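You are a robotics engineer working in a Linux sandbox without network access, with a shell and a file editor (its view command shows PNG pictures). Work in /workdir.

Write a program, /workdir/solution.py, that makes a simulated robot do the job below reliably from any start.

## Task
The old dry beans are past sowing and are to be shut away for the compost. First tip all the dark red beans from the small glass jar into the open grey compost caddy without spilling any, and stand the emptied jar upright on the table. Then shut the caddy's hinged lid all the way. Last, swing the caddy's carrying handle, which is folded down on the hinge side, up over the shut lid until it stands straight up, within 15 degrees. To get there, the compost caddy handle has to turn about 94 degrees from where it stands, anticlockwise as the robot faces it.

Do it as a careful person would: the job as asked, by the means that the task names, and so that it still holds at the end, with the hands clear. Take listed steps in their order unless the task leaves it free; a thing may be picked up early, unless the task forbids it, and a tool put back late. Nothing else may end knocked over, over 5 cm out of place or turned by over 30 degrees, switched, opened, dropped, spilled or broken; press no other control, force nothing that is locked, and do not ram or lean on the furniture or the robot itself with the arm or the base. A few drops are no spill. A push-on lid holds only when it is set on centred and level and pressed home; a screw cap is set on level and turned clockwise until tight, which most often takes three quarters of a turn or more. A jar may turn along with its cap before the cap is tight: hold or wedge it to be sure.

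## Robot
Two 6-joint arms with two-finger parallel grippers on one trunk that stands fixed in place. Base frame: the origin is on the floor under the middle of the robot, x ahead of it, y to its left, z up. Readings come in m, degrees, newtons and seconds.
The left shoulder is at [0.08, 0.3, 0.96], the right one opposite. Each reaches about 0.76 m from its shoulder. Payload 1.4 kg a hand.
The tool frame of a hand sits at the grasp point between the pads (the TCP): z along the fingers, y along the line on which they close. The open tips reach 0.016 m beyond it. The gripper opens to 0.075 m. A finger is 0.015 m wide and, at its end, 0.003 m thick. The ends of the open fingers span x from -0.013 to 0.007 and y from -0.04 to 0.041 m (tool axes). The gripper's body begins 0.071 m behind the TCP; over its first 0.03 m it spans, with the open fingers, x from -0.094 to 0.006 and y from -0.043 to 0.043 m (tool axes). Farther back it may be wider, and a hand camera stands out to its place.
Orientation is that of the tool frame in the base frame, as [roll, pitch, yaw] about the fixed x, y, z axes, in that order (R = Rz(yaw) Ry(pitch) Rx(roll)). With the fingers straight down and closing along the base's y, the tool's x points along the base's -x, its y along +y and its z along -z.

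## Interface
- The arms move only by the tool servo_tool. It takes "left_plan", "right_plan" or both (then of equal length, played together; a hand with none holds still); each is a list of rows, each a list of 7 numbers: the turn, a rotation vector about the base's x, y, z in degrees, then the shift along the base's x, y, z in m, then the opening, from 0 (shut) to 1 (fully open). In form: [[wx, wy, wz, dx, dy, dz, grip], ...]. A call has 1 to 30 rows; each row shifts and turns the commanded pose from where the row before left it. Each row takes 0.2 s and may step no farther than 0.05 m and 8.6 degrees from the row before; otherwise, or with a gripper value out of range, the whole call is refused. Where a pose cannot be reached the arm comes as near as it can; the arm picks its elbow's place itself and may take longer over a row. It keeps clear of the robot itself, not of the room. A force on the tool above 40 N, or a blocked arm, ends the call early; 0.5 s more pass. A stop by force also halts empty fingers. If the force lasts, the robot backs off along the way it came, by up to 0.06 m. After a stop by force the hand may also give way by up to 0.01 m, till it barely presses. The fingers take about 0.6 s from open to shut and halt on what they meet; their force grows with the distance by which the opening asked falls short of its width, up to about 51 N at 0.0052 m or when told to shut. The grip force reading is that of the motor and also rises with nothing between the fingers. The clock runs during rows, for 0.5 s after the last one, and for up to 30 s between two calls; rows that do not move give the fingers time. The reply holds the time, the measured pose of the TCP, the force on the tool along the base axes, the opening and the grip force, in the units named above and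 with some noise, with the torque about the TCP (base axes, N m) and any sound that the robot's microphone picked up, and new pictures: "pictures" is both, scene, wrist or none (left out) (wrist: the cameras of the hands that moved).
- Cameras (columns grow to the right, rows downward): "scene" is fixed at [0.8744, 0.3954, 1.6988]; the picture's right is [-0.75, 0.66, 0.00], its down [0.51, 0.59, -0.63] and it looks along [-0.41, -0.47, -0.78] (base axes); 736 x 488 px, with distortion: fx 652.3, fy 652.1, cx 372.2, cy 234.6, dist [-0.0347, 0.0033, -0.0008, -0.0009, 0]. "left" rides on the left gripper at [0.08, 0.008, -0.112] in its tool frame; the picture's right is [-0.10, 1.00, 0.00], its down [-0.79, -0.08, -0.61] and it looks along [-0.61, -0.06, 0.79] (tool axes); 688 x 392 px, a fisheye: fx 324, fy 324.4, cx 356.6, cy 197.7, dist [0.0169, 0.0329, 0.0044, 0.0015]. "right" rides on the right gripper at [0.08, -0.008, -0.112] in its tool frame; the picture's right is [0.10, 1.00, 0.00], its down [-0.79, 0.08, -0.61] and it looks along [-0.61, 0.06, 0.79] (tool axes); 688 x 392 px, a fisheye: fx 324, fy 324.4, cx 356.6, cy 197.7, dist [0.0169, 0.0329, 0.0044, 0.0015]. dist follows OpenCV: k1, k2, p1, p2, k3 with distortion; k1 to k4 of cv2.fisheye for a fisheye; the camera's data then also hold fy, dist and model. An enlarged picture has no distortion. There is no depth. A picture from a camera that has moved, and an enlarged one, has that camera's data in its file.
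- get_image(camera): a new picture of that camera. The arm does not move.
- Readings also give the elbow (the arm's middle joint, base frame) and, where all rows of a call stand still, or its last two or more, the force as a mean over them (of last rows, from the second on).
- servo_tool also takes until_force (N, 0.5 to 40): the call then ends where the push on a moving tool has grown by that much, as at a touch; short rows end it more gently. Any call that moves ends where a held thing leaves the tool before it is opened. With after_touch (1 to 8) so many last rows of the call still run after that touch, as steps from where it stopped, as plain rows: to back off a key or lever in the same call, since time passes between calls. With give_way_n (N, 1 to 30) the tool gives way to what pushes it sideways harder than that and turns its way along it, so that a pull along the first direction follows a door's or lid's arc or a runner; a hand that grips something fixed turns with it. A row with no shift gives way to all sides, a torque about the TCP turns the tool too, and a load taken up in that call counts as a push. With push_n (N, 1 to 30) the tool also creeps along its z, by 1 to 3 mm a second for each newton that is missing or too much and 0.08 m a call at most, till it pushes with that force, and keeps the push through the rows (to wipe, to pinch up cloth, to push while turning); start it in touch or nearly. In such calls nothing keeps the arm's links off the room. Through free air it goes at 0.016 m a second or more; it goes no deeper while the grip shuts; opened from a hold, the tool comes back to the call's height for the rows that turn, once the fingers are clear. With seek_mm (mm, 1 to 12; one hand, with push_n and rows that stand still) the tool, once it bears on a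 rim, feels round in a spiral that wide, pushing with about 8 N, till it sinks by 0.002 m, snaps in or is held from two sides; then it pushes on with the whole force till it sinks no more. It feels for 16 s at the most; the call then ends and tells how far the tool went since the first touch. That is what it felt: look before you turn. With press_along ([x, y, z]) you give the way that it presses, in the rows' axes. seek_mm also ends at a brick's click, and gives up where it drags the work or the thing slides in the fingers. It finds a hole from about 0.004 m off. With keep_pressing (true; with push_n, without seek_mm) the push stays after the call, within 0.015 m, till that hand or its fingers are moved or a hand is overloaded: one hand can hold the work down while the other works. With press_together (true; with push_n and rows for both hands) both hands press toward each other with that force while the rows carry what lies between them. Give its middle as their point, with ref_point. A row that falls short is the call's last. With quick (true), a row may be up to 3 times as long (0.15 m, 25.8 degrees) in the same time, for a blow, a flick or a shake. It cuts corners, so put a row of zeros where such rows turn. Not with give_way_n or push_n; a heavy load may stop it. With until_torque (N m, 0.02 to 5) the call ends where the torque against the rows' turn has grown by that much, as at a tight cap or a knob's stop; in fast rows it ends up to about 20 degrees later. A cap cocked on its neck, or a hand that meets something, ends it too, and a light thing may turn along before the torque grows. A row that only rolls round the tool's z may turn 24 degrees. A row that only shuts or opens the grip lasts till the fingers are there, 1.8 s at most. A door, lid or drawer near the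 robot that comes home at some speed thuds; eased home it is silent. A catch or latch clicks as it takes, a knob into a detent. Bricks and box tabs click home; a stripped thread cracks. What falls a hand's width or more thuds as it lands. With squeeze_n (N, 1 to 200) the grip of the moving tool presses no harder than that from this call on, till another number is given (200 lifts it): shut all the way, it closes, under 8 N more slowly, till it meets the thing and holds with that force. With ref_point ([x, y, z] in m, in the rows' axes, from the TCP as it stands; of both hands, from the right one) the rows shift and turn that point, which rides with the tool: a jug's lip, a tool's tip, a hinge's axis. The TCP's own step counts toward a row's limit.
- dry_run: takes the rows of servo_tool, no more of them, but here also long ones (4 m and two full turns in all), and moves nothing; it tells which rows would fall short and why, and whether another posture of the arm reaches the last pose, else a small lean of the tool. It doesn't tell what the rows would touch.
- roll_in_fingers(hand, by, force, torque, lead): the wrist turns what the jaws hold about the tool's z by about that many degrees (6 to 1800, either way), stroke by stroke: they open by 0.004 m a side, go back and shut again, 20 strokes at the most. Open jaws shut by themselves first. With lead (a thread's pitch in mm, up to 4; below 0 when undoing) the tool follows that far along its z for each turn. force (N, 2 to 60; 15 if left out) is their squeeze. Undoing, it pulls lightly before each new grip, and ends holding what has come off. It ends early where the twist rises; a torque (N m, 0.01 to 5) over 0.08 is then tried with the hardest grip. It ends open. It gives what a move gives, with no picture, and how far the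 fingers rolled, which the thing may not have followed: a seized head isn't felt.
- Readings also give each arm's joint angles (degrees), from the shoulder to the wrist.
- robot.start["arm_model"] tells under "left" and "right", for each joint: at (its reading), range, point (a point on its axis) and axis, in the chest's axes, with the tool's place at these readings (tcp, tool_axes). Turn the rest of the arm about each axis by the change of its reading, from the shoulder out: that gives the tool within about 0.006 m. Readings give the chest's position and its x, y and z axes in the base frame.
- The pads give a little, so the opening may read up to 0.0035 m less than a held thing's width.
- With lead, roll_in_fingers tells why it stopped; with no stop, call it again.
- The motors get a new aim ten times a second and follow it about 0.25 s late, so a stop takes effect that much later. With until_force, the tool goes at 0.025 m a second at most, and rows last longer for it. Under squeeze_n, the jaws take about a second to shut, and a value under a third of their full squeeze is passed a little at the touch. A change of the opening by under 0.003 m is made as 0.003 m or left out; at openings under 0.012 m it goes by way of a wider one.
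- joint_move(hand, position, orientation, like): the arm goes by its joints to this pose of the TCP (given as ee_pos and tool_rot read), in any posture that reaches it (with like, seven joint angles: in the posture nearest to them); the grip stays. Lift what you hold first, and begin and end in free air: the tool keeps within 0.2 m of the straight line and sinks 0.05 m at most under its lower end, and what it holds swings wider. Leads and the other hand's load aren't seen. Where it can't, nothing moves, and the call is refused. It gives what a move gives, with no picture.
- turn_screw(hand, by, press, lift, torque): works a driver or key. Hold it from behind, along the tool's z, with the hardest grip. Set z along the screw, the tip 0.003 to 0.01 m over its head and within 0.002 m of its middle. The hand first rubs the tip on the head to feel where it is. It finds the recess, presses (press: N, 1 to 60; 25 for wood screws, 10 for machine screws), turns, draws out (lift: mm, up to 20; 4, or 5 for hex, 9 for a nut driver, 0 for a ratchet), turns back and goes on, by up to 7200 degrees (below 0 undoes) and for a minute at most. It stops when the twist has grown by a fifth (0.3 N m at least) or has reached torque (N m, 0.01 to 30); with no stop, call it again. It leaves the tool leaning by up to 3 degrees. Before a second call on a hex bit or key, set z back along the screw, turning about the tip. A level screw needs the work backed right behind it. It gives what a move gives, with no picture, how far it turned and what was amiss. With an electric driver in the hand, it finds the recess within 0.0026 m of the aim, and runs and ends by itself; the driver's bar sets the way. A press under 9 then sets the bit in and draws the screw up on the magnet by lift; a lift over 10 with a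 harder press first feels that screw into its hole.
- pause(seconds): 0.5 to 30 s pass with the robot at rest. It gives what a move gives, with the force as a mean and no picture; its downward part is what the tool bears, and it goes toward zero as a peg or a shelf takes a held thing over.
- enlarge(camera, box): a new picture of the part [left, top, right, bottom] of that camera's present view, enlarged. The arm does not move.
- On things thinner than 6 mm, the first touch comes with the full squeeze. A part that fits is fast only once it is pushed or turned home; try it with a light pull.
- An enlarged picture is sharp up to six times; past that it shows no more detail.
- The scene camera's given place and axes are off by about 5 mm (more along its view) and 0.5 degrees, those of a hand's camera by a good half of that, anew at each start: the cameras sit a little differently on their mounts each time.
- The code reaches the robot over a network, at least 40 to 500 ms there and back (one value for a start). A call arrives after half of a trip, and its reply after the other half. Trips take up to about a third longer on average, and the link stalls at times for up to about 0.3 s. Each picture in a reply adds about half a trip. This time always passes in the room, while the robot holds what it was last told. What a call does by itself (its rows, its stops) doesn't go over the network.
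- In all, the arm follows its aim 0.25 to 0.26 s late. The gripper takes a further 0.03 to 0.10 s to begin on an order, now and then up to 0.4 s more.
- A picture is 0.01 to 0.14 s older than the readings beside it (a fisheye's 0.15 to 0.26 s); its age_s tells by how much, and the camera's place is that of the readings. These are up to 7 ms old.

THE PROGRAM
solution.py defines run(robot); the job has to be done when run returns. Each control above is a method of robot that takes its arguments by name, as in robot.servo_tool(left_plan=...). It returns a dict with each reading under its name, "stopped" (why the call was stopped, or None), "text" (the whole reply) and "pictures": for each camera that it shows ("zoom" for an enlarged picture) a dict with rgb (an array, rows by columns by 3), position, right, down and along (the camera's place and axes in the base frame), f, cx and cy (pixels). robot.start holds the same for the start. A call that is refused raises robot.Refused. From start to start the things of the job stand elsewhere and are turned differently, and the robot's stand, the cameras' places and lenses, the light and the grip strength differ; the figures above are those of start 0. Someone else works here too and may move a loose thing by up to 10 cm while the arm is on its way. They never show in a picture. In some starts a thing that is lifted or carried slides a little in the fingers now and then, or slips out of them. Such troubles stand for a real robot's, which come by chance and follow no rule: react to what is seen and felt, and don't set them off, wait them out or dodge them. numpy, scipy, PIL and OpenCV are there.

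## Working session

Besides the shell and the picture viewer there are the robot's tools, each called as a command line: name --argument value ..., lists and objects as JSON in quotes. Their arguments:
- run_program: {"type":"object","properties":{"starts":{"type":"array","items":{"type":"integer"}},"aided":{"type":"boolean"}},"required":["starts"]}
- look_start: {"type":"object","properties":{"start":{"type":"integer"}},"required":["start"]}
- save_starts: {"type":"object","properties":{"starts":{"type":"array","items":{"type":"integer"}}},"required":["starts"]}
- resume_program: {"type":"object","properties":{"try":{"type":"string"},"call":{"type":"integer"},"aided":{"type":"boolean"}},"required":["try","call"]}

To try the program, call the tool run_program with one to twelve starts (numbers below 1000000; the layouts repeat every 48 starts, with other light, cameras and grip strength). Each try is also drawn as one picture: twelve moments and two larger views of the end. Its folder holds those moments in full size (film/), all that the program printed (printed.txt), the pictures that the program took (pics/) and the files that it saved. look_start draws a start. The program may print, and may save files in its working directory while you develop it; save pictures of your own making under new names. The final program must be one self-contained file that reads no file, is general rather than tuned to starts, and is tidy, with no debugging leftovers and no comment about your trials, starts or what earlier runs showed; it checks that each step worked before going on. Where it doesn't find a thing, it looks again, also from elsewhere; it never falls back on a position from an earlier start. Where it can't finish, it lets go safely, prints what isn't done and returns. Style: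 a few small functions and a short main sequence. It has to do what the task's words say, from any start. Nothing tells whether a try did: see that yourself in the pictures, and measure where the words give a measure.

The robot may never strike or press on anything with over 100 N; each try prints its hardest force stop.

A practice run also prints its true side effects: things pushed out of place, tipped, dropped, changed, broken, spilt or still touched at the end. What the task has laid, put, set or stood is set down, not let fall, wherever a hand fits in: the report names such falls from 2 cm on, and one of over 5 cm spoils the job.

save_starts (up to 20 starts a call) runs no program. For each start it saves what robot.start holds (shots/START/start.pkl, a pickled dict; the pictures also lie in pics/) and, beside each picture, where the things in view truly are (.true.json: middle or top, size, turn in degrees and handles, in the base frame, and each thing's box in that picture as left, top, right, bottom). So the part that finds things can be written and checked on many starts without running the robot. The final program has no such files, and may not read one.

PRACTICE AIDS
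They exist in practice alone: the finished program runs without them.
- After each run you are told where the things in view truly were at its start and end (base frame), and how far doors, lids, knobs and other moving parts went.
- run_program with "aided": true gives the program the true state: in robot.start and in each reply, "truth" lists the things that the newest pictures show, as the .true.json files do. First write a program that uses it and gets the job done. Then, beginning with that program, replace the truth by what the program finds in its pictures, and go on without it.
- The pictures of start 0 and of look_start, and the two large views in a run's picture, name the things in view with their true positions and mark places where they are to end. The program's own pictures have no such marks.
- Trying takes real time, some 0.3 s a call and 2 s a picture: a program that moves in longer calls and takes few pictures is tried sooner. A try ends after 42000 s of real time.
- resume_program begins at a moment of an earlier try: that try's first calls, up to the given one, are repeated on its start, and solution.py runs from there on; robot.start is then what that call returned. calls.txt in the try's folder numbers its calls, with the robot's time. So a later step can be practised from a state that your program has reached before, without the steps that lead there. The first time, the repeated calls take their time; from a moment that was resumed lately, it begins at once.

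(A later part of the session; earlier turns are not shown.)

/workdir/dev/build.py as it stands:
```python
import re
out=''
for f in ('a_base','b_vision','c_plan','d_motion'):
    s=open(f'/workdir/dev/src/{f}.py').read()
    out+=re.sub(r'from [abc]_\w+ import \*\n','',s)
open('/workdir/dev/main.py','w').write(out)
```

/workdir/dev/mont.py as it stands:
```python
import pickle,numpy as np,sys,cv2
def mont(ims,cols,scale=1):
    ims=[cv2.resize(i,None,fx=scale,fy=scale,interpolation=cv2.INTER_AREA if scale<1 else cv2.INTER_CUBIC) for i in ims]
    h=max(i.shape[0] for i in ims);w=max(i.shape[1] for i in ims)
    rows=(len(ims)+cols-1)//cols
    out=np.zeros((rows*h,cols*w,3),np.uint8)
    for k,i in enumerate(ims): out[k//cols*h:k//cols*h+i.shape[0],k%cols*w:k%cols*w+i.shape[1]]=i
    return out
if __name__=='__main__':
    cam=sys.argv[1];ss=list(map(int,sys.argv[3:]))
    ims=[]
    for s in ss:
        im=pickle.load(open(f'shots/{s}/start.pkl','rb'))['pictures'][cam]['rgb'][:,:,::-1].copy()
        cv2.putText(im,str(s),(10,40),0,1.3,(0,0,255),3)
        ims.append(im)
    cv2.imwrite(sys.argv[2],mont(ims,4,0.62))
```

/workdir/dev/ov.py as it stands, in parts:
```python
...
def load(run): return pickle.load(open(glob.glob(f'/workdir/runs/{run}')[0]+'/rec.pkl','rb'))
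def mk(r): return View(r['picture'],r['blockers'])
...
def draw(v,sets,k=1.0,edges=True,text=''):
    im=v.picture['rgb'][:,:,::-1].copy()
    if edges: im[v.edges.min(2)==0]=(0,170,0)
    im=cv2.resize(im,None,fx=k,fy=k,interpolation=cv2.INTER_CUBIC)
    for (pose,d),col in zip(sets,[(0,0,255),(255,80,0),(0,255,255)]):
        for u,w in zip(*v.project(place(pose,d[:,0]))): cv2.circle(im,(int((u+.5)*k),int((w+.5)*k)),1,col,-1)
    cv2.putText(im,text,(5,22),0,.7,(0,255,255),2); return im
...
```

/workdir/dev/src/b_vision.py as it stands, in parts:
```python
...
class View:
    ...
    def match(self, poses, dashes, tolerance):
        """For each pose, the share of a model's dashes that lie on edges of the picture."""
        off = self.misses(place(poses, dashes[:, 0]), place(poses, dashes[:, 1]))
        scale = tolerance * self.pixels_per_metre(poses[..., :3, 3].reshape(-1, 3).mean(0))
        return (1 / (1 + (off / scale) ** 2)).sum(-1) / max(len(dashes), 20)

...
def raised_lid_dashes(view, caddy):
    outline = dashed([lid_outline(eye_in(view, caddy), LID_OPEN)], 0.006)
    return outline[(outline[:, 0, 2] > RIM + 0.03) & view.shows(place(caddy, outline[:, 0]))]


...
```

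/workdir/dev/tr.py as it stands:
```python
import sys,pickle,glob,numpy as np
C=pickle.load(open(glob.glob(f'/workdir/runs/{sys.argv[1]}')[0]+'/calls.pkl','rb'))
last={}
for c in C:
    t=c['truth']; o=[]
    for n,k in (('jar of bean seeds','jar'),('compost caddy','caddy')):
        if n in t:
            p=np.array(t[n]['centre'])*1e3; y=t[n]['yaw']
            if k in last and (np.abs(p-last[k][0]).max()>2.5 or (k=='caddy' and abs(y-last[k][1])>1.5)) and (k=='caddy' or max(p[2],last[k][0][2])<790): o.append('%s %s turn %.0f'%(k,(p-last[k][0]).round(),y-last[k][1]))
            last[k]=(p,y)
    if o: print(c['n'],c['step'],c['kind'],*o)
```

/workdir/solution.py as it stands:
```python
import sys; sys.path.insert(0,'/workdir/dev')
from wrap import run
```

```bash
cd /workdir/dev; cat > vv.py <<'E'
from ov import *
ims=[]
for run in ('041_start321','040_start300'):
    R=[r for r in load(run) if r['step']=='nudge_lid' and r['camera']=='scene']
    for r in R[-2:]:
        v=mk(r); print(run,r['n'],r['truth']['compost caddy lid']['now'],[round(float(f[2]),2) for f in r['fits']], v.match(r['fits'][1][1],raised_lid_dashes(v,r['fits'][1][1]),.002), len(raised_lid_dashes(v,r['fits'][1][1])))
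        ims.append(draw(v,[(r['fits'][1][1],raised_lid_dashes(v,r['fits'][1][1]))],1,text=run))
cv2.imwrite('/tmp/v.png',mont(ims,2))
E
python vv.py; grep -A40 "== raise_handle" ../runs/041_start318/log.txt | cut -c1-180
```

```text
041_start321 59 2.5 [0.55, 0.53] 0.3796243860265542 32
041_start321 61 2.5 [0.48, 0.36] 0.061857544793527536 85
040_start300 92 2.6 [0.47, 0.34] 0.33627698785060706 48
040_start300 94 2.6 [0.44, 0.33] 0.006515109968741104 84
226.6 == raise_handle call 96
226.6 route left gap 49 table 251 0.4s
233.2 update 99 ['caddy'] missing [] caddy [-10  -3   0   1] jar [-1  0 10] scores [0.53]
233.2 plan_swing left 1.1
233.2 plan_swing right 9.6
240.0 grip left 0.038 -> 0.0381
240.0 route left gap 68 table 204 0.5s
248.2 update 103 ['caddy'] missing [] caddy [-9 -4  0 -2] jar [-1  0 10] scores [0.53]
248.2 sight_caddy 104 turn [ 3. -3.  4.] 0.67
248.2    lined_up [14  2 -1] err [ 5 -1 -1 -2]
248.2 route left gap 39 table 122 0.6s
253.2 sight_caddy 106 turn [ 1. -2.  2.] 0.71
253.2    lined_up [15 12  3] err [ 7  8  3 -2]
255.0    settle [-3  1  0] -> [-3  1  0] 0 [0. 0. 0. 0. 0. 0.]
255.0 sight_caddy 108 turn [ 0. -2.  0.] 0.70
255.0    lined_up [17 15  1] err [ 8 11  1 -2]
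259.1 grip left 0.028 -> 0.0281
277.1    settle [-2 -1  7] -> [1 0 4] 6 [-0.1 -0.9 -0.9 -0.4  0.   0. ]
277.1 update 120 ['caddy'] missing [] caddy [-8 -4  0 -1] jar [-1  0 10] scores [0.49]
277.1 handle 3.0 - true 2.9 lid -0.0
279.4 grip left 0.038 -> 0.0381
281.6 route left gap 50 table 160 0.4s
288.1 update 126 ['caddy'] missing [] caddy [-8 -4  0 -3] jar [-1  0 10] scores [0.49]
288.1 handle 3.0 - true 2.9 lid -0.0
288.1 == withdraw call 127
288.1 end real 514
```

View /tmp/v.png

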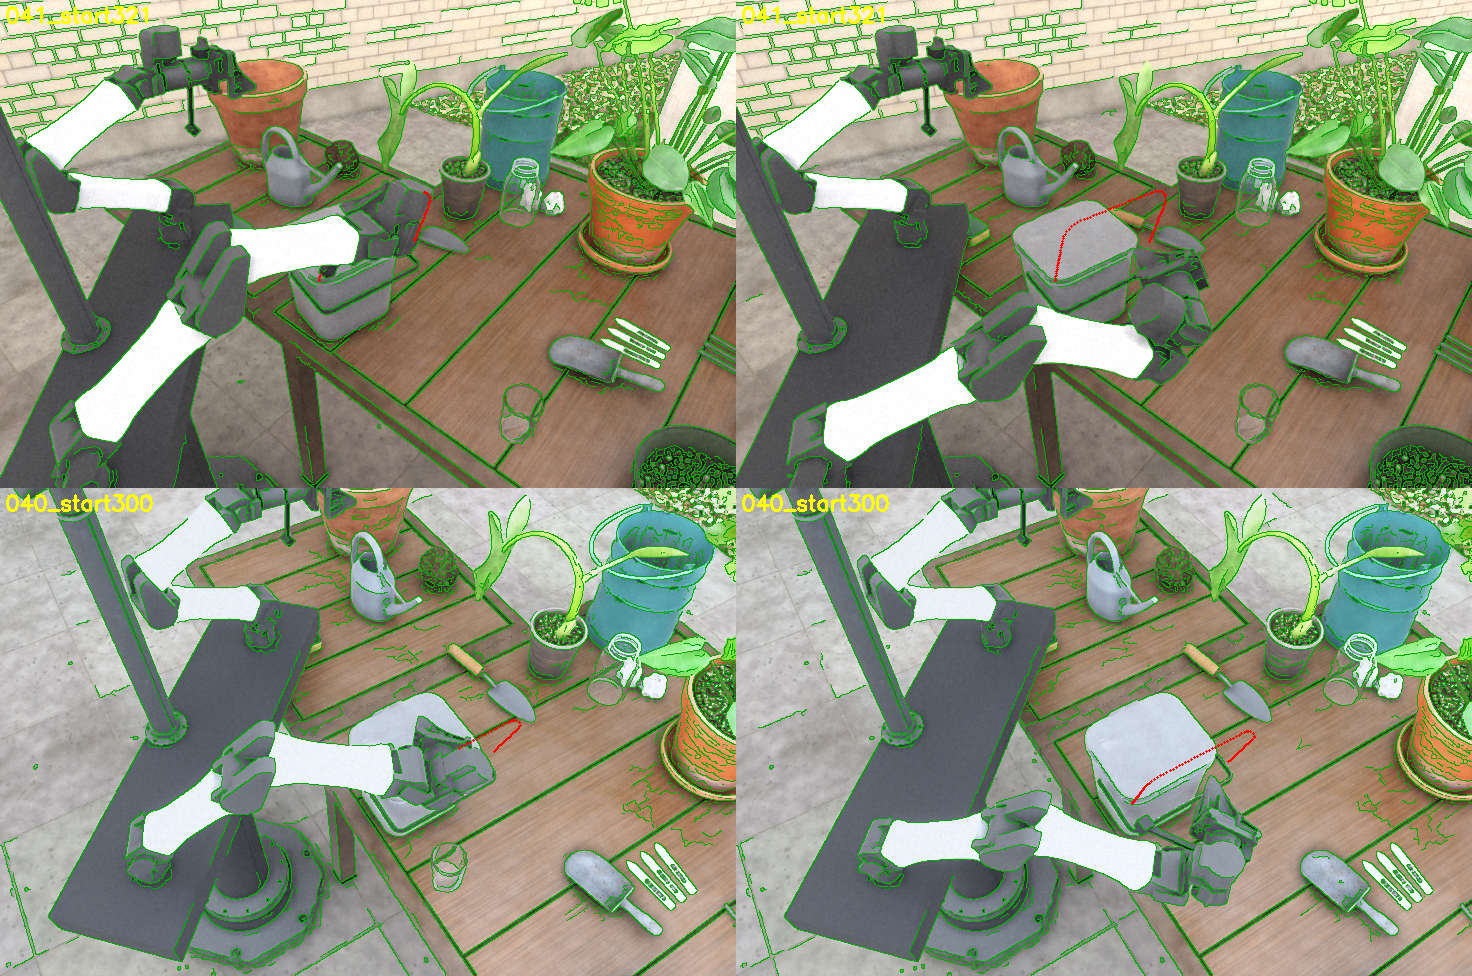

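run_program --starts '[323,324,325,326,327,328,329,330,331,332,333,334]' --aided true

```text
start 323: the program ran to its end; ended at 232 s after 93 calls; force stops 0; side effects: none; picture: runs/042_start323/film.png
truly, at the start (base frame, m): jar of bean seeds middle [0.666, -0.191, 0.783], turned -11.0 degrees; compost caddy middle [0.55, 0.071, 0.834], turned 26.0 degrees; patio table top [0.682, 0.209, 0.74], turned -45.0 degrees; compost caddy lid middle [0.494, 0.188, 1.019], turned to 108.0 degrees (shut 0.0, open 108.0); compost caddy handle middle [0.51, 0.155, 0.893], turned to -94.0 degrees (shut -94.0, open 94.0); garden trowel middle [0.612, 0.464, 0.755], turned -37.0 degrees; sponge middle [0.117, 0.491, 0.756]; watering can middle [0.297, 0.636, 0.846], turned 135.0 degrees; leaf stalk middle [0.615, 0.646, 1.02], turned to -0.0 degrees (shut 0.0, open 60.0); elephant ear plant middle [0.743, 0.558, 0.898], turned -45.0 degrees; grey clay pot middle [0.742, 0.559, 0.812], turned -45.0 degrees
truly, at the end (base frame, m): jar of bean seeds middle [0.674, -0.192, 0.783], turned -12.0 degrees; compost caddy middle [0.552, 0.071, 0.834], turned 26.0 degrees; patio table top [0.682, 0.209, 0.74], turned -45.0 degrees; compost caddy lid middle [0.552, 0.07, 0.935], turned to -0.0 degrees (shut 0.0, open 108.0); compost caddy handle middle [0.554, 0.068, 0.994], turned to 2.2 degrees (shut -94.0, open 94.0); watering can middle [0.297, 0.636, 0.846], turned 135.0 degrees; sponge middle [0.117, 0.491, 0.756]
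truly, parts that move: compost caddy lid turns from 0 (shut) to 108 (open) degrees: 108 at the start, -0 to 108 on the way, -0 at the end; compost caddy handle turns from -94 (shut) to 94 (open) degrees: -94 at the start, -94 to 2.2 on the way, 2.2 at the end; leaf stalk turns from 0 (shut) to 60 (open) degrees: -0 at the start, -0 to -0 on the way, -0 at the end

start 324: the program ran to its end; ended at 241 s after 102 calls; force stops 0; side effects: none; picture: runs/042_start324/film.png
truly, at the start (base frame, m): jar of bean seeds middle [0.641, -0.282, 0.783], turned -98.0 degrees; compost caddy middle [0.548, 0.114, 0.834], turned 4.0 degrees; patio table top [0.78, 0.015, 0.74], turned -90.0 degrees; compost caddy lid middle [0.538, 0.244, 1.019], turned to 108.0 degrees (shut 0.0, open 108.0); compost caddy handle middle [0.541, 0.207, 0.893], turned to -94.0 degrees (shut -94.0, open 94.0); green mixing tub middle [0.61, -0.55, 0.776], turned -90.0 degrees; soil scoop middle [0.78, -0.32, 0.761], turned -80.0 degrees; sponge middle [0.58, 0.615, 0.756]
truly, at the end (base frame, m): jar of bean seeds middle [0.657, -0.286, 0.783], turned -122.0 degrees; compost caddy middle [0.548, 0.114, 0.834], turned 4.0 degrees; patio table top [0.78, 0.015, 0.74], turned -90.0 degrees; compost caddy lid middle [0.548, 0.113, 0.935], turned to -0.0 degrees (shut 0.0, open 108.0); compost caddy handle middle [0.548, 0.111, 0.994], turned to 1.4 degrees (shut -94.0, open 94.0)
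truly, parts that move: compost caddy lid turns from 0 (shut) to 108 (open) degrees: 108 at the start, -0 to 108 on the way, -0 at the end; compost caddy handle turns from -94 (shut) to 94 (open) degrees: -94 at the start, -94 to 1.4 on the way, 1.4 at the end; leaf stalk turns from 0 (shut) to 60 (open) degrees: -0 at the start, -0 to -0 on the way, -0 at the end; leaf stalk turns from 0 (shut) to 60 (open) degrees: -0 at the start, -0 to -0 on the way, -0 at the end; leaf stalk turns from 0 (shut) to 60 (open) degrees: 0 at the start, 0 to 0 on the way, 0 at the end

start 325: the program ran to its end; ended at 249 s after 99 calls; force stops 0; side effects: none; picture: runs/042_start325/film.png
truly, at the start (base frame, m): jar of bean seeds middle [0.769, -0.287, 0.783], turned 160.0 degrees; compost caddy middle [0.571, -0.107, 0.834], turned 55.0 degrees; patio table top [0.718, 0.103, 0.74], turned -45.0 degrees; compost caddy lid middle [0.464, -0.032, 1.019], turned to 108.0 degrees (shut 0.0, open 108.0); compost caddy handle middle [0.494, -0.053, 0.893], turned to -94.0 degrees (shut -94.0, open 94.0); garden trowel middle [0.647, 0.358, 0.755], turned -37.0 degrees; watering can middle [0.332, 0.53, 0.846], turned 135.0 degrees; sponge middle [0.152, 0.385, 0.756]; leaf stalk middle [0.65, 0.54, 1.02], turned to -0.0 degrees (shut 0.0, open 60.0); elephant ear plant middle [0.778, 0.452, 0.898], turned -45.0 degrees; grey clay pot middle [0.777, 0.453, 0.812], turned -45.0 degrees; elephant ear bulb middle [0.443, 0.717, 0.789], turned 115.0 degrees
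truly, at the end (base frame, m): jar of bean seeds middle [0.778, -0.285, 0.783], turned 166.0 degrees; compost caddy middle [0.571, -0.107, 0.834], turned 55.0 degrees; patio table top [0.718, 0.103, 0.74], turned -45.0 degrees; compost caddy lid middle [0.572, -0.107, 0.935], turned to -0.0 degrees (shut 0.0, open 108.0); compost caddy handle middle [0.57, -0.106, 0.994], turned to -0.5 degrees (shut -94.0, open 94.0); watering can middle [0.332, 0.53, 0.846], turned 135.0 degrees; sponge middle [0.152, 0.385, 0.756]; leaf stalk middle [0.65, 0.54, 1.02], turned to -0.0 degrees (shut 0.0, open 60.0)
truly, parts that move: compost caddy lid turns from 0 (shut) to 108 (open) degrees: 108 at the start, -0 to 108 on the way, -0 at the end; compost caddy handle turns from -94 (shut) to 94 (open) degrees: -94 at the start, -94 to -0.5 on the way, -0.5 at the end; leaf stalk turns from 0 (shut) to 60 (open) degrees: -0 at the start, -0 to -0 on the way, -0 at the end
nudge_lid: the lid hasn't come down

start 326: the program ran to its end; ended at 256 s after 100 calls; force stops 0; side effects: none; picture: runs/042_start326/film.png
truly, at the start (base frame, m): jar of bean seeds middle [0.645, -0.194, 0.783], turned 76.0 degrees; compost caddy middle [0.534, -0.008, 0.834], turned -3.0 degrees; patio table top [0.718, 0.103, 0.74], turned -45.0 degrees; compost caddy lid middle [0.541, 0.122, 1.019], turned to 108.0 degrees (shut 0.0, open 108.0); compost caddy handle middle [0.539, 0.086, 0.893], turned to -94.0 degrees (shut -94.0, open 94.0); garden trowel middle [0.647, 0.358, 0.755], turned -37.0 degrees; watering can middle [0.332, 0.53, 0.846], turned 135.0 degrees; sponge middle [0.152, 0.385, 0.756]; leaf stalk middle [0.65, 0.54, 1.02], turned to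 -0.0 degrees (shut 0.0, open 60.0); elephant ear plant middle [0.778, 0.452, 0.898], turned -45.0 degrees; grey clay pot middle [0.777, 0.453, 0.812], turned -45.0 degrees; elephant ear bulb middle [0.443, 0.717, 0.789], turned 115.0 degrees
truly, at the end (base frame, m): jar of bean seeds middle [0.648, -0.194, 0.783], turned 73.0 degrees; compost caddy middle [0.535, -0.008, 0.834], turned -3.0 degrees; patio table top [0.718, 0.103, 0.74], turned -45.0 degrees; compost caddy lid middle [0.535, -0.009, 0.935], turned to -0.0 degrees (shut 0.0, open 108.0); compost caddy handle middle [0.535, -0.013, 0.994], turned to 2.8 degrees (shut -94.0, open 94.0); watering can middle [0.332, 0.53, 0.846], turned 135.0 degrees; sponge middle [0.152, 0.385, 0.756]
truly, parts that move: compost caddy lid turns from 0 (shut) to 108 (open) degrees: 108 at the start, -0 to 108 on the way, -0 at the end; compost caddy handle turns from -94 (shut) to 94 (open) degrees: -94 at the start, -94 to 2.8 on the way, 2.8 at the end; leaf stalk turns from 0 (shut) to 60 (open) degrees: -0 at the start, -0 to -0 on the way, -0 at the end; leaf stalk turns from 0 (shut) to 60 (open) degrees: -0 at the start, -0 to -0 on the way, -0 at the end; leaf stalk turns from 0 (shut) to 60 (open) degrees: 0 at the start, 0 to 0 on the way, 0 at the end

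start 327: the program ran to its end; ended at 319 s after 116 calls; force stops 0; side effects: none; picture: runs/042_start327/film.png
truly, at the start (base frame, m): jar of bean seeds middle [0.764, -0.212, 0.783], turned -4.0 degrees; compost caddy middle [0.648, 0.093, 0.834], turned -28.0 degrees; compost caddy lid middle [0.709, 0.208, 1.019], turned to 108.0 degrees (shut 0.0, open 108.0); compost caddy handle middle [0.692, 0.176, 0.893], turned to -94.0 degrees (shut -94.0, open 94.0); garden trowel middle [0.647, 0.428, 0.755], turned -37.0 degrees; sponge middle [0.152, 0.456, 0.756]; watering can middle [0.332, 0.601, 0.846], turned 135.0 degrees; leaf stalk middle [0.65, 0.61, 1.02], turned to -0.0 degrees (shut 0.0, open 60.0); elephant ear plant middle [0.778, 0.523, 0.898], turned -45.0 degrees; grey clay pot middle [0.777, 0.524, 0.812], turned -45.0 degrees
truly, at the end (base frame, m): jar of bean seeds middle [0.76, -0.202, 0.783], turned -11.0 degrees; compost caddy middle [0.662, 0.084, 0.834], turned -37.0 degrees; compost caddy lid middle [0.661, 0.083, 0.935], turned to -0.0 degrees (shut 0.0, open 108.0); compost caddy handle middle [0.658, 0.078, 0.994], turned to 4.4 degrees (shut -94.0, open 94.0); watering can middle [0.332, 0.601, 0.846], turned 135.0 degrees; sponge middle [0.152, 0.456, 0.756]
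truly, parts that move: compost caddy lid turns from 0 (shut) to 108 (open) degrees: 108 at the start, -0 to 108 on the way, -0 at the end; compost caddy handle turns from -94 (shut) to 94 (open) degrees: -94 at the start, -94 to 4.4 on the way, 4.4 at the end; leaf stalk turns from 0 (shut) to 60 (open) degrees: -0 at the start, -0 to -0 on the way, -0 at the end; leaf stalk turns from 0 (shut) to 60 (open) degrees: 0 at the start, 0 to 0 on the way, 0 at the end; leaf stalk turns from 0 (shut) to 60 (open) degrees: -0 at the start, -0 to -0 on the way, -0 at the end; leaf stalk turns from 0 (shut) to 60 (open) degrees: -0 at the start, -0 to -0 on the way, -0 at the end; leaf stalk turns from 0 (shut) to 60 (open) degrees: -0 at the start, -0 to -0 on the way, -0 at the end; pail handle turns from 104 (shut) to 0 (open) degrees: 104 at the start, 104 to 104 on the way, 104 at the end
empty_jar: the right arm stopped in row 5 (right hand): the held thing left the tool; the commanded pose is no

start 328: the program ran to its end; ended at 311 s after 142 calls; force stops 0; side effects: seed jar was dropped, not set down; picture: runs/042_start328/film.png
truly, at the start (base frame, m): jar of bean seeds middle [0.282, -0.659, 0.783], turned 30.0 degrees; compost caddy middle [0.414, -0.238, 0.834], turned 7.0 degrees; patio table top [0.58, -0.385, 0.74], turned -90.0 degrees; compost caddy lid middle [0.398, -0.109, 1.019], turned to 108.0 degrees (shut 0.0, open 108.0); compost caddy handle middle [0.402, -0.145, 0.893], turned to -94.0 degrees (shut -94.0, open 94.0); sponge middle [0.38, 0.215, 0.756]; watering can middle [0.61, 0.19, 0.846], turned 90.0 degrees; extra large clay pot middle [0.73, 0.5, 0.873], turned -90.0 degrees; green mixing tub middle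 [0.41, -0.95, 0.776], turned -90.0 degrees; soil scoop middle [0.58, -0.72, 0.761], turned -80.0 degrees
truly, at the end (base frame, m): jar of bean seeds middle [0.399, -0.636, 0.783], turned 55.0 degrees; compost caddy middle [0.415, -0.242, 0.834], turned 9.0 degrees; patio table top [0.58, -0.385, 0.74], turned -90.0 degrees; compost caddy lid middle [0.415, -0.243, 0.935], turned to -0.0 degrees (shut 0.0, open 108.0); compost caddy handle middle [0.415, -0.239, 0.994], turned to -2.2 degrees (shut -94.0, open 94.0)
truly, parts that move: compost caddy lid turns from 0 (shut) to 108 (open) degrees: 108 at the start, -0 to 108 on the way, -0 at the end; compost caddy handle turns from -94 (shut) to 94 (open) degrees: -94 at the start, -94 to -2.2 on the way, -2.2 at the end; leaf stalk turns from 0 (shut) to 60 (open) degrees: -0 at the start, -0 to -0 on the way, -0 at the end; leaf stalk turns from 0 (shut) to 60 (open) degrees: 0 at the start, 0 to 0 on the way, 0 at the end; leaf stalk turns from 0 (shut) to 60 (open) degrees: 0 at the start, 0 to 0 on the way, 0 at the end; leaf stalk turns from 0 (shut) to 60 (open) degrees: -0 at the start, -0 to -0 on the way, -0 at the end; leaf stalk turns from 0 (shut) to 60 (open) degrees: -0 at the start, -0 to -0 on the way, -0 at the end
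empty_jar: the right arm stopped in row 15 (right hand): the held thing left the tool; the commanded pose is n
empty_jar: the right arm stopped in row 10 (right hand): the held thing left the tool; the commanded pose is n

start 329: the program ran to its end; ended at 240 s after 97 calls; force stops 0; side effects: none; picture: runs/042_start329/film.png
truly, at the start (base frame, m): jar of bean seeds middle [0.492, -0.242, 0.783], turned -147.0 degrees; compost caddy middle [0.504, 0.074, 0.834], turned -12.0 degrees; patio table top [0.68, -0.085, 0.74], turned -90.0 degrees; compost caddy lid middle [0.531, 0.201, 1.019], turned to 108.0 degrees (shut 0.0, open 108.0); compost caddy handle middle [0.524, 0.165, 0.893], turned to -94.0 degrees (shut -94.0, open 94.0); sponge middle [0.48, 0.515, 0.756]; soil scoop middle [0.68, -0.42, 0.761], turned -80.0 degrees; green mixing tub middle [0.51, -0.65, 0.776], turned -90.0 degrees
truly, at the end (base frame, m): jar of bean seeds middle [0.495, -0.243, 0.783], turned -152.0 degrees; compost caddy middle [0.504, 0.074, 0.834], turned -12.0 degrees; patio table top [0.68, -0.085, 0.74], turned -90.0 degrees; compost caddy lid middle [0.504, 0.073, 0.935], turned to -0.0 degrees (shut 0.0, open 108.0); compost caddy handle middle [0.504, 0.075, 0.994], turned to -0.5 degrees (shut -94.0, open 94.0)
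truly, parts that move: compost caddy lid turns from 0 (shut) to 108 (open) degrees: 108 at the start, -0 to 108 on the way, -0 at the end; compost caddy handle turns from -94 (shut) to 94 (open) degrees: -94 at the start, -94 to -0.5 on the way, -0.5 at the end; leaf stalk turns from 0 (shut) to 60 (open) degrees: 0 at the start, 0 to 0 on the way, 0 at the end; leaf stalk turns from 0 (shut) to 60 (open) degrees: -0 at the start, -0 to -0 on the way, -0 at the end; leaf stalk turns from 0 (shut) to 60 (open) degrees: -0 at the start, -0 to -0 on the way, -0 at the end

start 330: the program ran to its end; ended at 269 s after 97 calls; force stops 0; side effects: none; picture: runs/042_start330/film.png
truly, at the start (base frame, m): jar of bean seeds middle [0.595, -0.155, 0.783], turned -117.0 degrees; compost caddy middle [0.489, 0.024, 0.834], turned 166.0 degrees; compost caddy lid middle [0.457, -0.103, 1.019], turned to 108.0 degrees (shut 0.0, open 108.0); compost caddy handle middle [0.466, -0.067, 0.893], turned to -94.0 degrees (shut -94.0, open 94.0); garden trowel middle [0.612, 0.393, 0.755], turned -37.0 degrees; watering can middle [0.297, 0.566, 0.846], turned 135.0 degrees; sponge middle [0.117, 0.421, 0.756]; leaf stalk middle [0.615, 0.575, 1.02], turned to -0.0 degrees (shut 0.0, open 60.0); elephant ear plant middle [0.743, 0.488, 0.898], turned -45.0 degrees; grey clay pot middle [0.742, 0.488, 0.812], turned -45.0 degrees
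truly, at the end (base frame, m): jar of bean seeds middle [0.597, -0.155, 0.783], turned -120.0 degrees; compost caddy middle [0.489, 0.024, 0.834], turned 166.0 degrees; compost caddy lid middle [0.489, 0.024, 0.935], turned to -0.0 degrees (shut 0.0, open 108.0); compost caddy handle middle [0.49, 0.027, 0.994], turned to 1.9 degrees (shut -94.0, open 94.0); watering can middle [0.297, 0.566, 0.846], turned 135.0 degrees; sponge middle [0.117, 0.421, 0.756]
truly, parts that move: compost caddy lid turns from 0 (shut) to 108 (open) degrees: 108 at the start, -0 to 108 on the way, -0 at the end; compost caddy handle turns from -94 (shut) to 94 (open) degrees: -94 at the start, -94 to 1.9 on the way, 1.9 at the end; leaf stalk turns from 0 (shut) to 60 (open) degrees: -0 at the start, -0 to -0 on the way, -0 at the end

start 331: the program ran to its end; ended at 250 s after 101 calls; force stops 0; side effects: none; picture: runs/042_start331/film.png
truly, at the start (base frame, m): jar of bean seeds middle [0.742, -0.209, 0.783], turned 70.0 degrees; compost caddy middle [0.653, 0.04, 0.834], turned 66.0 degrees; patio table top [0.88, 0.015, 0.74], turned -90.0 degrees; compost caddy lid middle [0.534, 0.093, 1.019], turned to 108.0 degrees (shut 0.0, open 108.0); compost caddy handle middle [0.568, 0.078, 0.893], turned to -94.0 degrees (shut -94.0, open 94.0); green mixing tub middle [0.71, -0.55, 0.776], turned -90.0 degrees; sponge middle [0.68, 0.615, 0.756]
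truly, at the end (base frame, m): jar of bean seeds middle [0.746, -0.209, 0.783], turned 65.0 degrees; compost caddy middle [0.653, 0.04, 0.834], turned 66.0 degrees; patio table top [0.88, 0.015, 0.74], turned -90.0 degrees; compost caddy lid middle [0.654, 0.039, 0.935], turned to -0.0 degrees (shut 0.0, open 108.0); compost caddy handle middle [0.657, 0.038, 0.994], turned to 2.5 degrees (shut -94.0, open 94.0)
truly, parts that move: compost caddy lid turns from 0 (shut) to 108 (open) degrees: 108 at the start, -0 to 108 on the way, -0 at the end; compost caddy handle turns from -94 (shut) to 94 (open) degrees: -94 at the start, -94 to 2.5 on the way, 2.5 at the end

start 332: the program ran to its end; ended at 274 s after 102 calls; force stops 0; side effects: none; picture: runs/042_start332/film.png
truly, at the start (base frame, m): jar of bean seeds middle [0.634, -0.151, 0.783], turned -110.0 degrees; compost caddy middle [0.608, 0.051, 0.834], turned 65.0 degrees; compost caddy lid middle [0.49, 0.106, 1.019], turned to 108.0 degrees (shut 0.0, open 108.0); compost caddy handle middle [0.523, 0.09, 0.893], turned to -94.0 degrees (shut -94.0, open 94.0); green mixing tub middle [0.61, -0.55, 0.776], turned -90.0 degrees; sponge middle [0.58, 0.615, 0.756]; soil scoop middle [0.78, -0.32, 0.761], turned -80.0 degrees
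truly, at the end (base frame, m): jar of bean seeds middle [0.635, -0.149, 0.783], turned -109.0 degrees; compost caddy middle [0.608, 0.051, 0.834], turned 65.0 degrees; compost caddy lid middle [0.609, 0.051, 0.935], turned to -0.0 degrees (shut 0.0, open 108.0); compost caddy handle middle [0.603, 0.054, 0.994], turned to -3.4 degrees (shut -94.0, open 94.0)
truly, parts that move: compost caddy lid turns from 0 (shut) to 108 (open) degrees: 108 at the start, -0 to 108 on the way, -0 at the end; compost caddy handle turns from -94 (shut) to 94 (open) degrees: -94 at the start, -94 to -3.4 on the way, -3.4 at the end; leaf stalk turns from 0 (shut) to 60 (open) degrees: -0 at the start, -0 to -0 on the way, -0 at the end; leaf stalk turns from 0 (shut) to 60 (open) degrees: 0 at the start, 0 to 0 on the way, 0 at the end; leaf stalk turns from 0 (shut) to 60 (open) degrees: 0 at the start, 0 to 0 on the way, 0 at the end; leaf stalk turns from 0 (shut) to 60 (open) degrees: 0 at the start, 0 to 0 on the way, 0 at the end; leaf stalk turns from 0 (shut) to 60 (open) degrees: -0 at the start, -0 to -0 on the way, -0 at the end
nudge_lid: the lid hasn't come down

start 333: the program ran to its end; ended at 237 s after 95 calls; force stops 0; side effects: none; picture: runs/042_start333/film.png
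truly, at the start (base frame, m): jar of bean seeds middle [0.603, -0.203, 0.783], turned -146.0 degrees; compost caddy middle [0.609, 0.027, 0.834], turned 79.0 degrees; compost caddy lid middle [0.481, 0.053, 1.019], turned to 108.0 degrees (shut 0.0, open 108.0); compost caddy handle middle [0.517, 0.046, 0.893], turned to -94.0 degrees (shut -94.0, open 94.0); sponge middle [0.63, 0.565, 0.756]; green mixing tub middle [0.66, -0.6, 0.776], turned -90.0 degrees
truly, at the end (base frame, m): jar of bean seeds middle [0.608, -0.205, 0.783], turned -151.0 degrees; compost caddy middle [0.609, 0.027, 0.834], turned 79.0 degrees; compost caddy lid middle [0.61, 0.027, 0.935], turned to -0.0 degrees (shut 0.0, open 108.0); compost caddy handle middle [0.61, 0.027, 0.994], turned to 0.7 degrees (shut -94.0, open 94.0)
truly, parts that move: compost caddy lid turns from 0 (shut) to 108 (open) degrees: 108 at the start, -0 to 108 on the way, -0 at the end; compost caddy handle turns from -94 (shut) to 94 (open) degrees: -94 at the start, -94 to 0.7 on the way, 0.7 at the end

start 334: the program ran to its end; ended at 239 s after 99 calls; force stops 0; side effects: none; picture: runs/042_start334/film.png
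truly, at the start (base frame, m): jar of bean seeds middle [0.743, -0.107, 0.783], turned 141.0 degrees; compost caddy middle [0.559, -0.016, 0.834], turned 48.0 degrees; patio table top [0.682, 0.138, 0.74], turned -45.0 degrees; compost caddy lid middle [0.461, 0.071, 1.019], turned to 108.0 degrees (shut 0.0, open 108.0); compost caddy handle middle [0.489, 0.047, 0.893], turned to -94.0 degrees (shut -94.0, open 94.0); garden trowel middle [0.612, 0.393, 0.755], turned -37.0 degrees; watering can middle [0.297, 0.566, 0.846], turned 135.0 degrees; sponge middle [0.117, 0.421, 0.756]; leaf stalk middle [0.615, 0.575, 1.02], turned to -0.0 degrees (shut 0.0, open 60.0); elephant ear plant middle [0.743, 0.488, 0.898], turned -45.0 degrees; grey clay pot middle [0.742, 0.488, 0.812], turned -45.0 degrees
truly, at the end (base frame, m): jar of bean seeds middle [0.749, -0.107, 0.783], turned 138.0 degrees; compost caddy middle [0.562, -0.015, 0.834], turned 50.0 degrees; patio table top [0.682, 0.138, 0.74], turned -45.0 degrees; compost caddy lid middle [0.563, -0.016, 0.935], turned to -0.0 degrees (shut 0.0, open 108.0); compost caddy handle middle [0.56, -0.014, 0.994], turned to -1.2 degrees (shut -94.0, open 94.0); watering can middle [0.297, 0.566, 0.846], turned 135.0 degrees; sponge middle [0.117, 0.421, 0.756]; leaf stalk middle [0.615, 0.575, 1.02], turned to -0.0 degrees (shut 0.0, open 60.0)
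truly, parts that move: compost caddy lid turns from 0 (shut) to 108 (open) degrees: 108 at the start, -0 to 108 on the way, -0 at the end; compost caddy handle turns from -94 (shut) to 94 (open) degrees: -94 at the start, -94 to -1.2 on the way, -1.2 at the end; leaf stalk turns from 0 (shut) to 60 (open) degrees: -0 at the start, -0 to -0 on the way, -0 at the end
```

```bash
cd /workdir/dev; cp -r src src_042; python sm.py 042; cat g22.py | head -40; python g22.py 042 2>&1 | tail -30; sed -n 18,75p ../runs/042_start328/log.txt | cut -c1-200
```

```text
## 323 (L35) jar0.92 cad0.83 held0.85 pitch ['20', '19', '20'] empty ['0.57'] rest ['[0 0] 0'] beans ['0'] pour ['1.3'] settle max 10 handle [('1.5', '2.2')]
## 324 (L36) jar0.85 cad0.89 held0.96 pitch ['26', '17', '19'] empty ['0.67'] rest ['[0 0] -0'] beans ['0'] pour ['1.5'] settle max 8 handle [('1.5', '1.4')]
    moved: 16 empty_jar jar [11 -1 0] turn -18; 47 empty_jar jar [4 0 0] turn 0
## 325 (L37) jar0.95 cad0.91 held0.85 pitch ['23', '19', '20'] empty ['0.60'] rest ['[ 0 -1] 0'] beans ['0'] pour ['0.4'] settle max 9 handle [('0.0', '-0.5')]
    HITCH nudge_lid the lid hasn't come down
    moved: 46 empty_jar jar [ 6 3 -2] turn 0
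## 326 (L38) jar0.97 cad0.88 held0.94 pitch ['20', '20', '20'] empty ['0.61'] rest ['[0 0] 0'] beans ['0'] pour ['0.7'] settle max 6 handle [('3.0', '2.8')]
## 327 (L39) jar0.90 cad0.80 held0.87 pitch ['15', '15', '16'] empty ['0.63'] rest ['[0 0] -0'] beans ['0'] pour ['4.3'] settle max 8 handle [('6.0', '4.4')]
    HITCH empty_jar the right arm stopped in row 5 (right hand): the held thing left the tool; the commanded pose is now the measured one
    moved: 66 empty_jar jar [4 0 1] turn 0; 68 empty_jar jar [ 6 2 -3] turn 1; 104 raise_handle caddy [14 -9 0] turn -9
## 328 (L40) jar0.77 cad0.80 held0.80 pitch ['25', '19', '18', '20', '27'] empty ['0.48'] rest ['[0 0] 0'] beans ['0'] pour ['1.1', '0.8', '0.9'] settle max 4 handle [('-3.0', '-2.2')]
    HITCH empty_jar the right arm stopped in row 15 (right hand): the held thing left the tool; the commanded pose is now the measured one
    HITCH empty_jar the right arm stopped in row 10 (right hand): the held thing left the tool; the commanded pose is now the measured one
    moved: 91 empty_jar jar [-4 2 0] turn 6; 132 raise_handle caddy [ 1 -4 0] turn 2
## 329 (L41) jar0.83 cad0.92 held0.87 pitch ['24', '22', '27'] empty ['0.48'] rest ['[0 0] -0'] beans ['0'] pour ['1.0'] settle max 10 handle [('0.0', '-0.5')]
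## 330 (L42) jar1.01 cad0.84 held0.87 pitch ['21', '20', '22'] empty ['0.74'] rest ['[ 0 -1] 0'] beans ['0'] pour ['0.4'] settle max 8 handle [('3.0', '1.9')]
## 331 (L43) jar1.04 cad0.88 held1.10 pitch ['19', '18', '18'] empty ['0.67'] rest ['[0 0] -0'] beans ['0'] pour ['3.0'] settle max 5 handle [('1.5', '2.5')]
## 332 (L44) jar1.07 cad0.77 held0.84 pitch ['21', '20', '23'] empty ['0.71'] rest ['[ 0 -1] -0'] beans ['0'] pour ['1.1'] settle max 6 handle [('-3.0', '-3.4')]
    HITCH nudge_lid the lid hasn't come down
## 333 (L45) jar1.04 cad0.87 held0.97 pitch ['24', '26', '24'] empty ['0.76'] rest ['[0 0] 0'] beans ['0'] pour ['1.4'] settle max 10 handle [('1.5', '0.7')]
## 334 (L46) jar0.98 cad0.87 held1.05 pitch ['21', '20', '22'] empty ['0.64'] rest ['[ 0 -1] 1'] beans ['0'] pour ['0.9'] settle max 14 handle [('-3.0', '-1.2')]
    moved: 70 press_lid caddy [3 1 0] turn 2
import sys,glob,pickle,numpy as np
np.set_printoptions(precision=0,suppress=True,linewidth=200)
for d in sys.argv[1:]:
  d=glob.glob('/workdir/runs/'+d)[0]
  C=pickle.load(open(d+'/calls.pkl','rb'))
  for i,c in enumerate(C):
    if 'left the tool' in (c['o'].get('stopped') or '') and c['step'] in('empty_jar','tip_beans'):
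        h='right' if 'right_plan' in c['kw'] else 'left'
        R=np.array(c['kw'][h+'_plan']); row=int(c['o']['stopped'].split('row ')[1].split()[0])
        k=i
        while k>0 and 'squeeze_n' not in C[k]['kw']: k-=1
        g=np.array(C[k]['o'][h+'_ee_pos']); p0=np.array([x for x in C[:i] if x['kind']=='servo_tool'][-1]['o'][h+'_ee_pos'])
        P=(p0-g+np.cumsum(R[:,3:6],0))*1e3; T=np.cumsum(np.linalg.norm(R[:,:3],axis=1))
        J=lambda c:np.array(c['truth']['jar of bean seeds']['centre'])
        j0=J(C[k]); later=[x for x in C[i+1:i+6] if x['kind']=='get_image']
        print(d[-12:],'row',row,'of',len(R),'thud' if 'thud' in c['o']['text'] else '','landed',later and (J(later[0])-j0)*1e3,'call start',(p0-g)*1e3,'end',(np.array(c['o'][h+'_ee_pos'])-g)*1e3)
        for r in range(max(0,row-8),min(row+1,len(R))): print('     ',r+1,P[r],'turn %.0f'%T[r])
Traceback (most recent call last):
  File "/workdir/dev/g22.py", line 4, in <module>
    d=glob.glob('/workdir/runs/'+d)[0]
      ~~~~~~~~~~~~~~~~~~~~~~~~~~~~~^^^
IndexError: list index out of range
 33.5    settle [-2  2  0] -> [-2  2  0] 0 [0. 0. 0. 0. 0. 0.]
 33.5 sight_jar 14 moved [4 8 0] err [ 0  4 -6] inhand [-1  7 43] 1.08
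 35.5    settle [0 1 2] -> [0 1 2] 0 [0. 0. 0. 0. 0. 0.]
 35.5 sight_jar 16 moved [ 0 -4  2] err [ 0  0 -4] inhand [6 0 7] 1.07
 36.9    settle [0 3 0] -> [0 3 0] 0 [0. 0. 0. 0. 0. 0.]
 38.3 grip right 0.056 -> 0.0674
 39.5 grip right 0 -> 0.0674
 39.5 sight_jar 20 moved [-2  0  2] err [-1  1 -2] inhand [ 2 -2  2] 1.02
 42.3    settle [ 0 -1 -2] -> [ 0 -1 -2] 0 [0. 0. 0. 0. 0. 0.]
 44.0    held jar err [3 0 1] tilt 1 5 w 0.0655
 44.0 held: pitch 25 h 67 d 1 1.15
 44.0 plan_pour 1.1 to 135 side [31. 32. 34. 34. 30.] gap 43
 44.0 route right gap 49 table 27 1.0s
 53.2    ! 24 ['heard: thud', 'stopped in row 15 (right hand): the held thing left the tool; the commanded pose is now the measured one']
 53.2 HITCH empty_jar the right arm stopped in row 15 (right hand): the held thing left the tool; the commanded pose is now the measured one
 53.2 PRINT empty_jar: the right arm stopped in row 15 (right hand): the held thing left the tool; the commanded pose is now the measured one
 54.6 grip right 0.015 -> 0.015
 56.2 == empty_jar call 26
 56.2 update 27 ['caddy', 'jar'] missing [] caddy [ 3 10  0  0] jar [-2 11  0] scores [0.58, 0.8]
 56.2 plan_grasp left 18088.4
 56.2 plan_grasp right 0.1
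 59.0 grip right 0.075 -> 0.075
 59.0 route right gap 83 table 155 0.5s
 62.5 update 30 ['caddy', 'jar'] missing [] caddy [ 4 10  0 -1] jar [-2 11  0] scores [0.58, 0.79]
 62.5 sight_jar 31 moved [-1 -3 -9] err [-3  8 -9] inhand [-61  -3 178] 0.86
 62.5 plan_grasp right 0.2
 62.5 route right gap 36 table 27 0.6s
 71.9    settle [-1  3 -3] -> [-1  0 -1] 1 [-0.2 -0.1 -0.3 -0.1 -0.1 -0. ]
 71.9 sight_jar 35 moved [ 0 -2  2] err [-3  5 -8] inhand [-17   0  94] 1.01
 71.9 plan_grasp right 0.2
 75.4    settle [ 2 -2  7] -> [1 0 1] 1 [-0.2  0.5 -0.3  0.1  0.   0. ]
 75.4 sight_jar 38 moved [ 3 -2  0] err [ 0  3 -8] inhand [-3  1 51] 1.07
 77.6    settle [0 0 1] -> [0 0 1] 0 [-0.2  0.5 -0.3  0.1  0.   0. ]
 77.6 sight_jar 40 moved [ 1 -1  3] err [ 1  2 -6] inhand [6 1 4] 1.03
 79.0    settle [-1  2 -1] -> [-1  2 -1] 0 [-0.2  0.5 -0.3  0.1  0.   0. ]
 80.4 grip right 0.056 -> 0.0663
 81.6 grip right 0 -> 0.0663
 81.6 sight_jar 44 moved [-1  0  0] err [ 2  3 -6] inhand [ 1 -1  2] 1.04
 84.6    settle [ 2 -1 -2] -> [ 2 -1 -2] 0 [0. 0. 0. 0. 0. 0.]
 86.2    held jar err [ 4  4 -5] tilt 0 2 w 0.0661
 86.2 held: pitch 19 h 61 d -4 1.10
 86.2 plan_pour 0.8 to 138 side [27. 27. 29. 32. 28.] gap 44
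 86.2 route right gap 48 table 29 0.4s
 94.1    ! 48 ['stopped in row 10 (right hand): the held thing left the tool; the commanded pose is now the measured one']
 94.1 HITCH empty_jar the right arm stopped in row 10 (right hand): the held thing left the tool; the commanded pose is now the measured one
 94.1 PRINT empty_jar: the right arm stopped in row 10 (right hand): the held thing left the tool; the commanded pose is now the measured one
 95.5 grip right 0.015 -> 0.015
 97.1 == empty_jar call 50
 97.1 update 51 ['caddy', 'jar'] missing [] caddy [ 4 10  0 -1] jar [ 1 19  0] scores [0.59, 0.88]
 97.1 plan_grasp left 17042.1
 97.1 plan_grasp right 0.1
 99.9 grip right 0.075 -> 0.075
 99.9 route right gap 85 table 159 0.4s
103.2 update 54 ['caddy', 'jar'] missing [] caddy [ 3 10  0  0] jar [ 1 19  0] scores [0.59, 0.87]
103.2 sight_jar 55 moved [ -3 -16 -11] err [ -1   3 -11] inhand [-76 -11 184] 0.77
103.2 plan_grasp right 0.1
103.2 route right gap 37 table 25 0.4s
112.8    settle [-1  3 -1] -> [-1  0 -1] 1 [-0.2  0.1 -0.4 -0.  -0.  -0. ]
```

```bash
cd /workdir/dev; python build.py; cp main.py ../solution.py; awk 'length>120' main.py | wc -l; head -14 main.py; grep -n "import\|open(" main.py; python -m pyflakes main.py 2>&1 | head; grep -n "#" main.py | grep -v -- "-----"
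```

```text
0
"""Tip the beans into the compost caddy, shut its lid and stand its handle up."""
from contextlib import suppress
from functools import partial
from itertools import product

import cv2
import numpy as np
from scipy.spatial.transform import Rotation

X, Y, UP = np.eye(3)
rad = np.radians
RNG = np.random.default_rng(0)

# The things of the job (m). The caddy's frame stands on the table, with x toward the lid's hinge.
2:from contextlib import suppress
3:from functools import partial
4:from itertools import product
6:import cv2
7:import numpy as np
8:from scipy.spatial.transform import Rotation
python3.13: No module named pyflakes
14:# The things of the job (m). The caddy's frame stands on the table, with x toward the lid's hinge.
23:# The arms. A posture is (base yaw, shoulder, elbow, wrist pitch, wrist yaw, roll).
186:# Balls (x, y, z, radius) that fill each part in its own frame.
275:# The part of the table that is kept for tall things: the watering can on the left, the potted plants behind it.
1005:            if not self.lid:  # Shut, it shows less clearly, and looks the same from the front and from the back.
1101:        if not scene.pours:  # With its beans in it, it can be searched for anew.
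1111:        arm.glide(shift(z=0.006) @ backed(jar @ hold, back))  # The camera hangs close over the table.
1205:    x, y, z = 0.7 * (seen - scene.caddy)[:3, 3]  # The hand sees only part of the rim, and its depth poorly.
1273:            with suppress(Hitch):  # A stretched arm counts as blocked under a few newtons.
1287:    if scene.handle > rad(60):  # Fallen forward, it is raised just as from the other side.
1311:    with suppress(Hitch):  # The strap sliding between the closing fingers reads as a lost hold.
```

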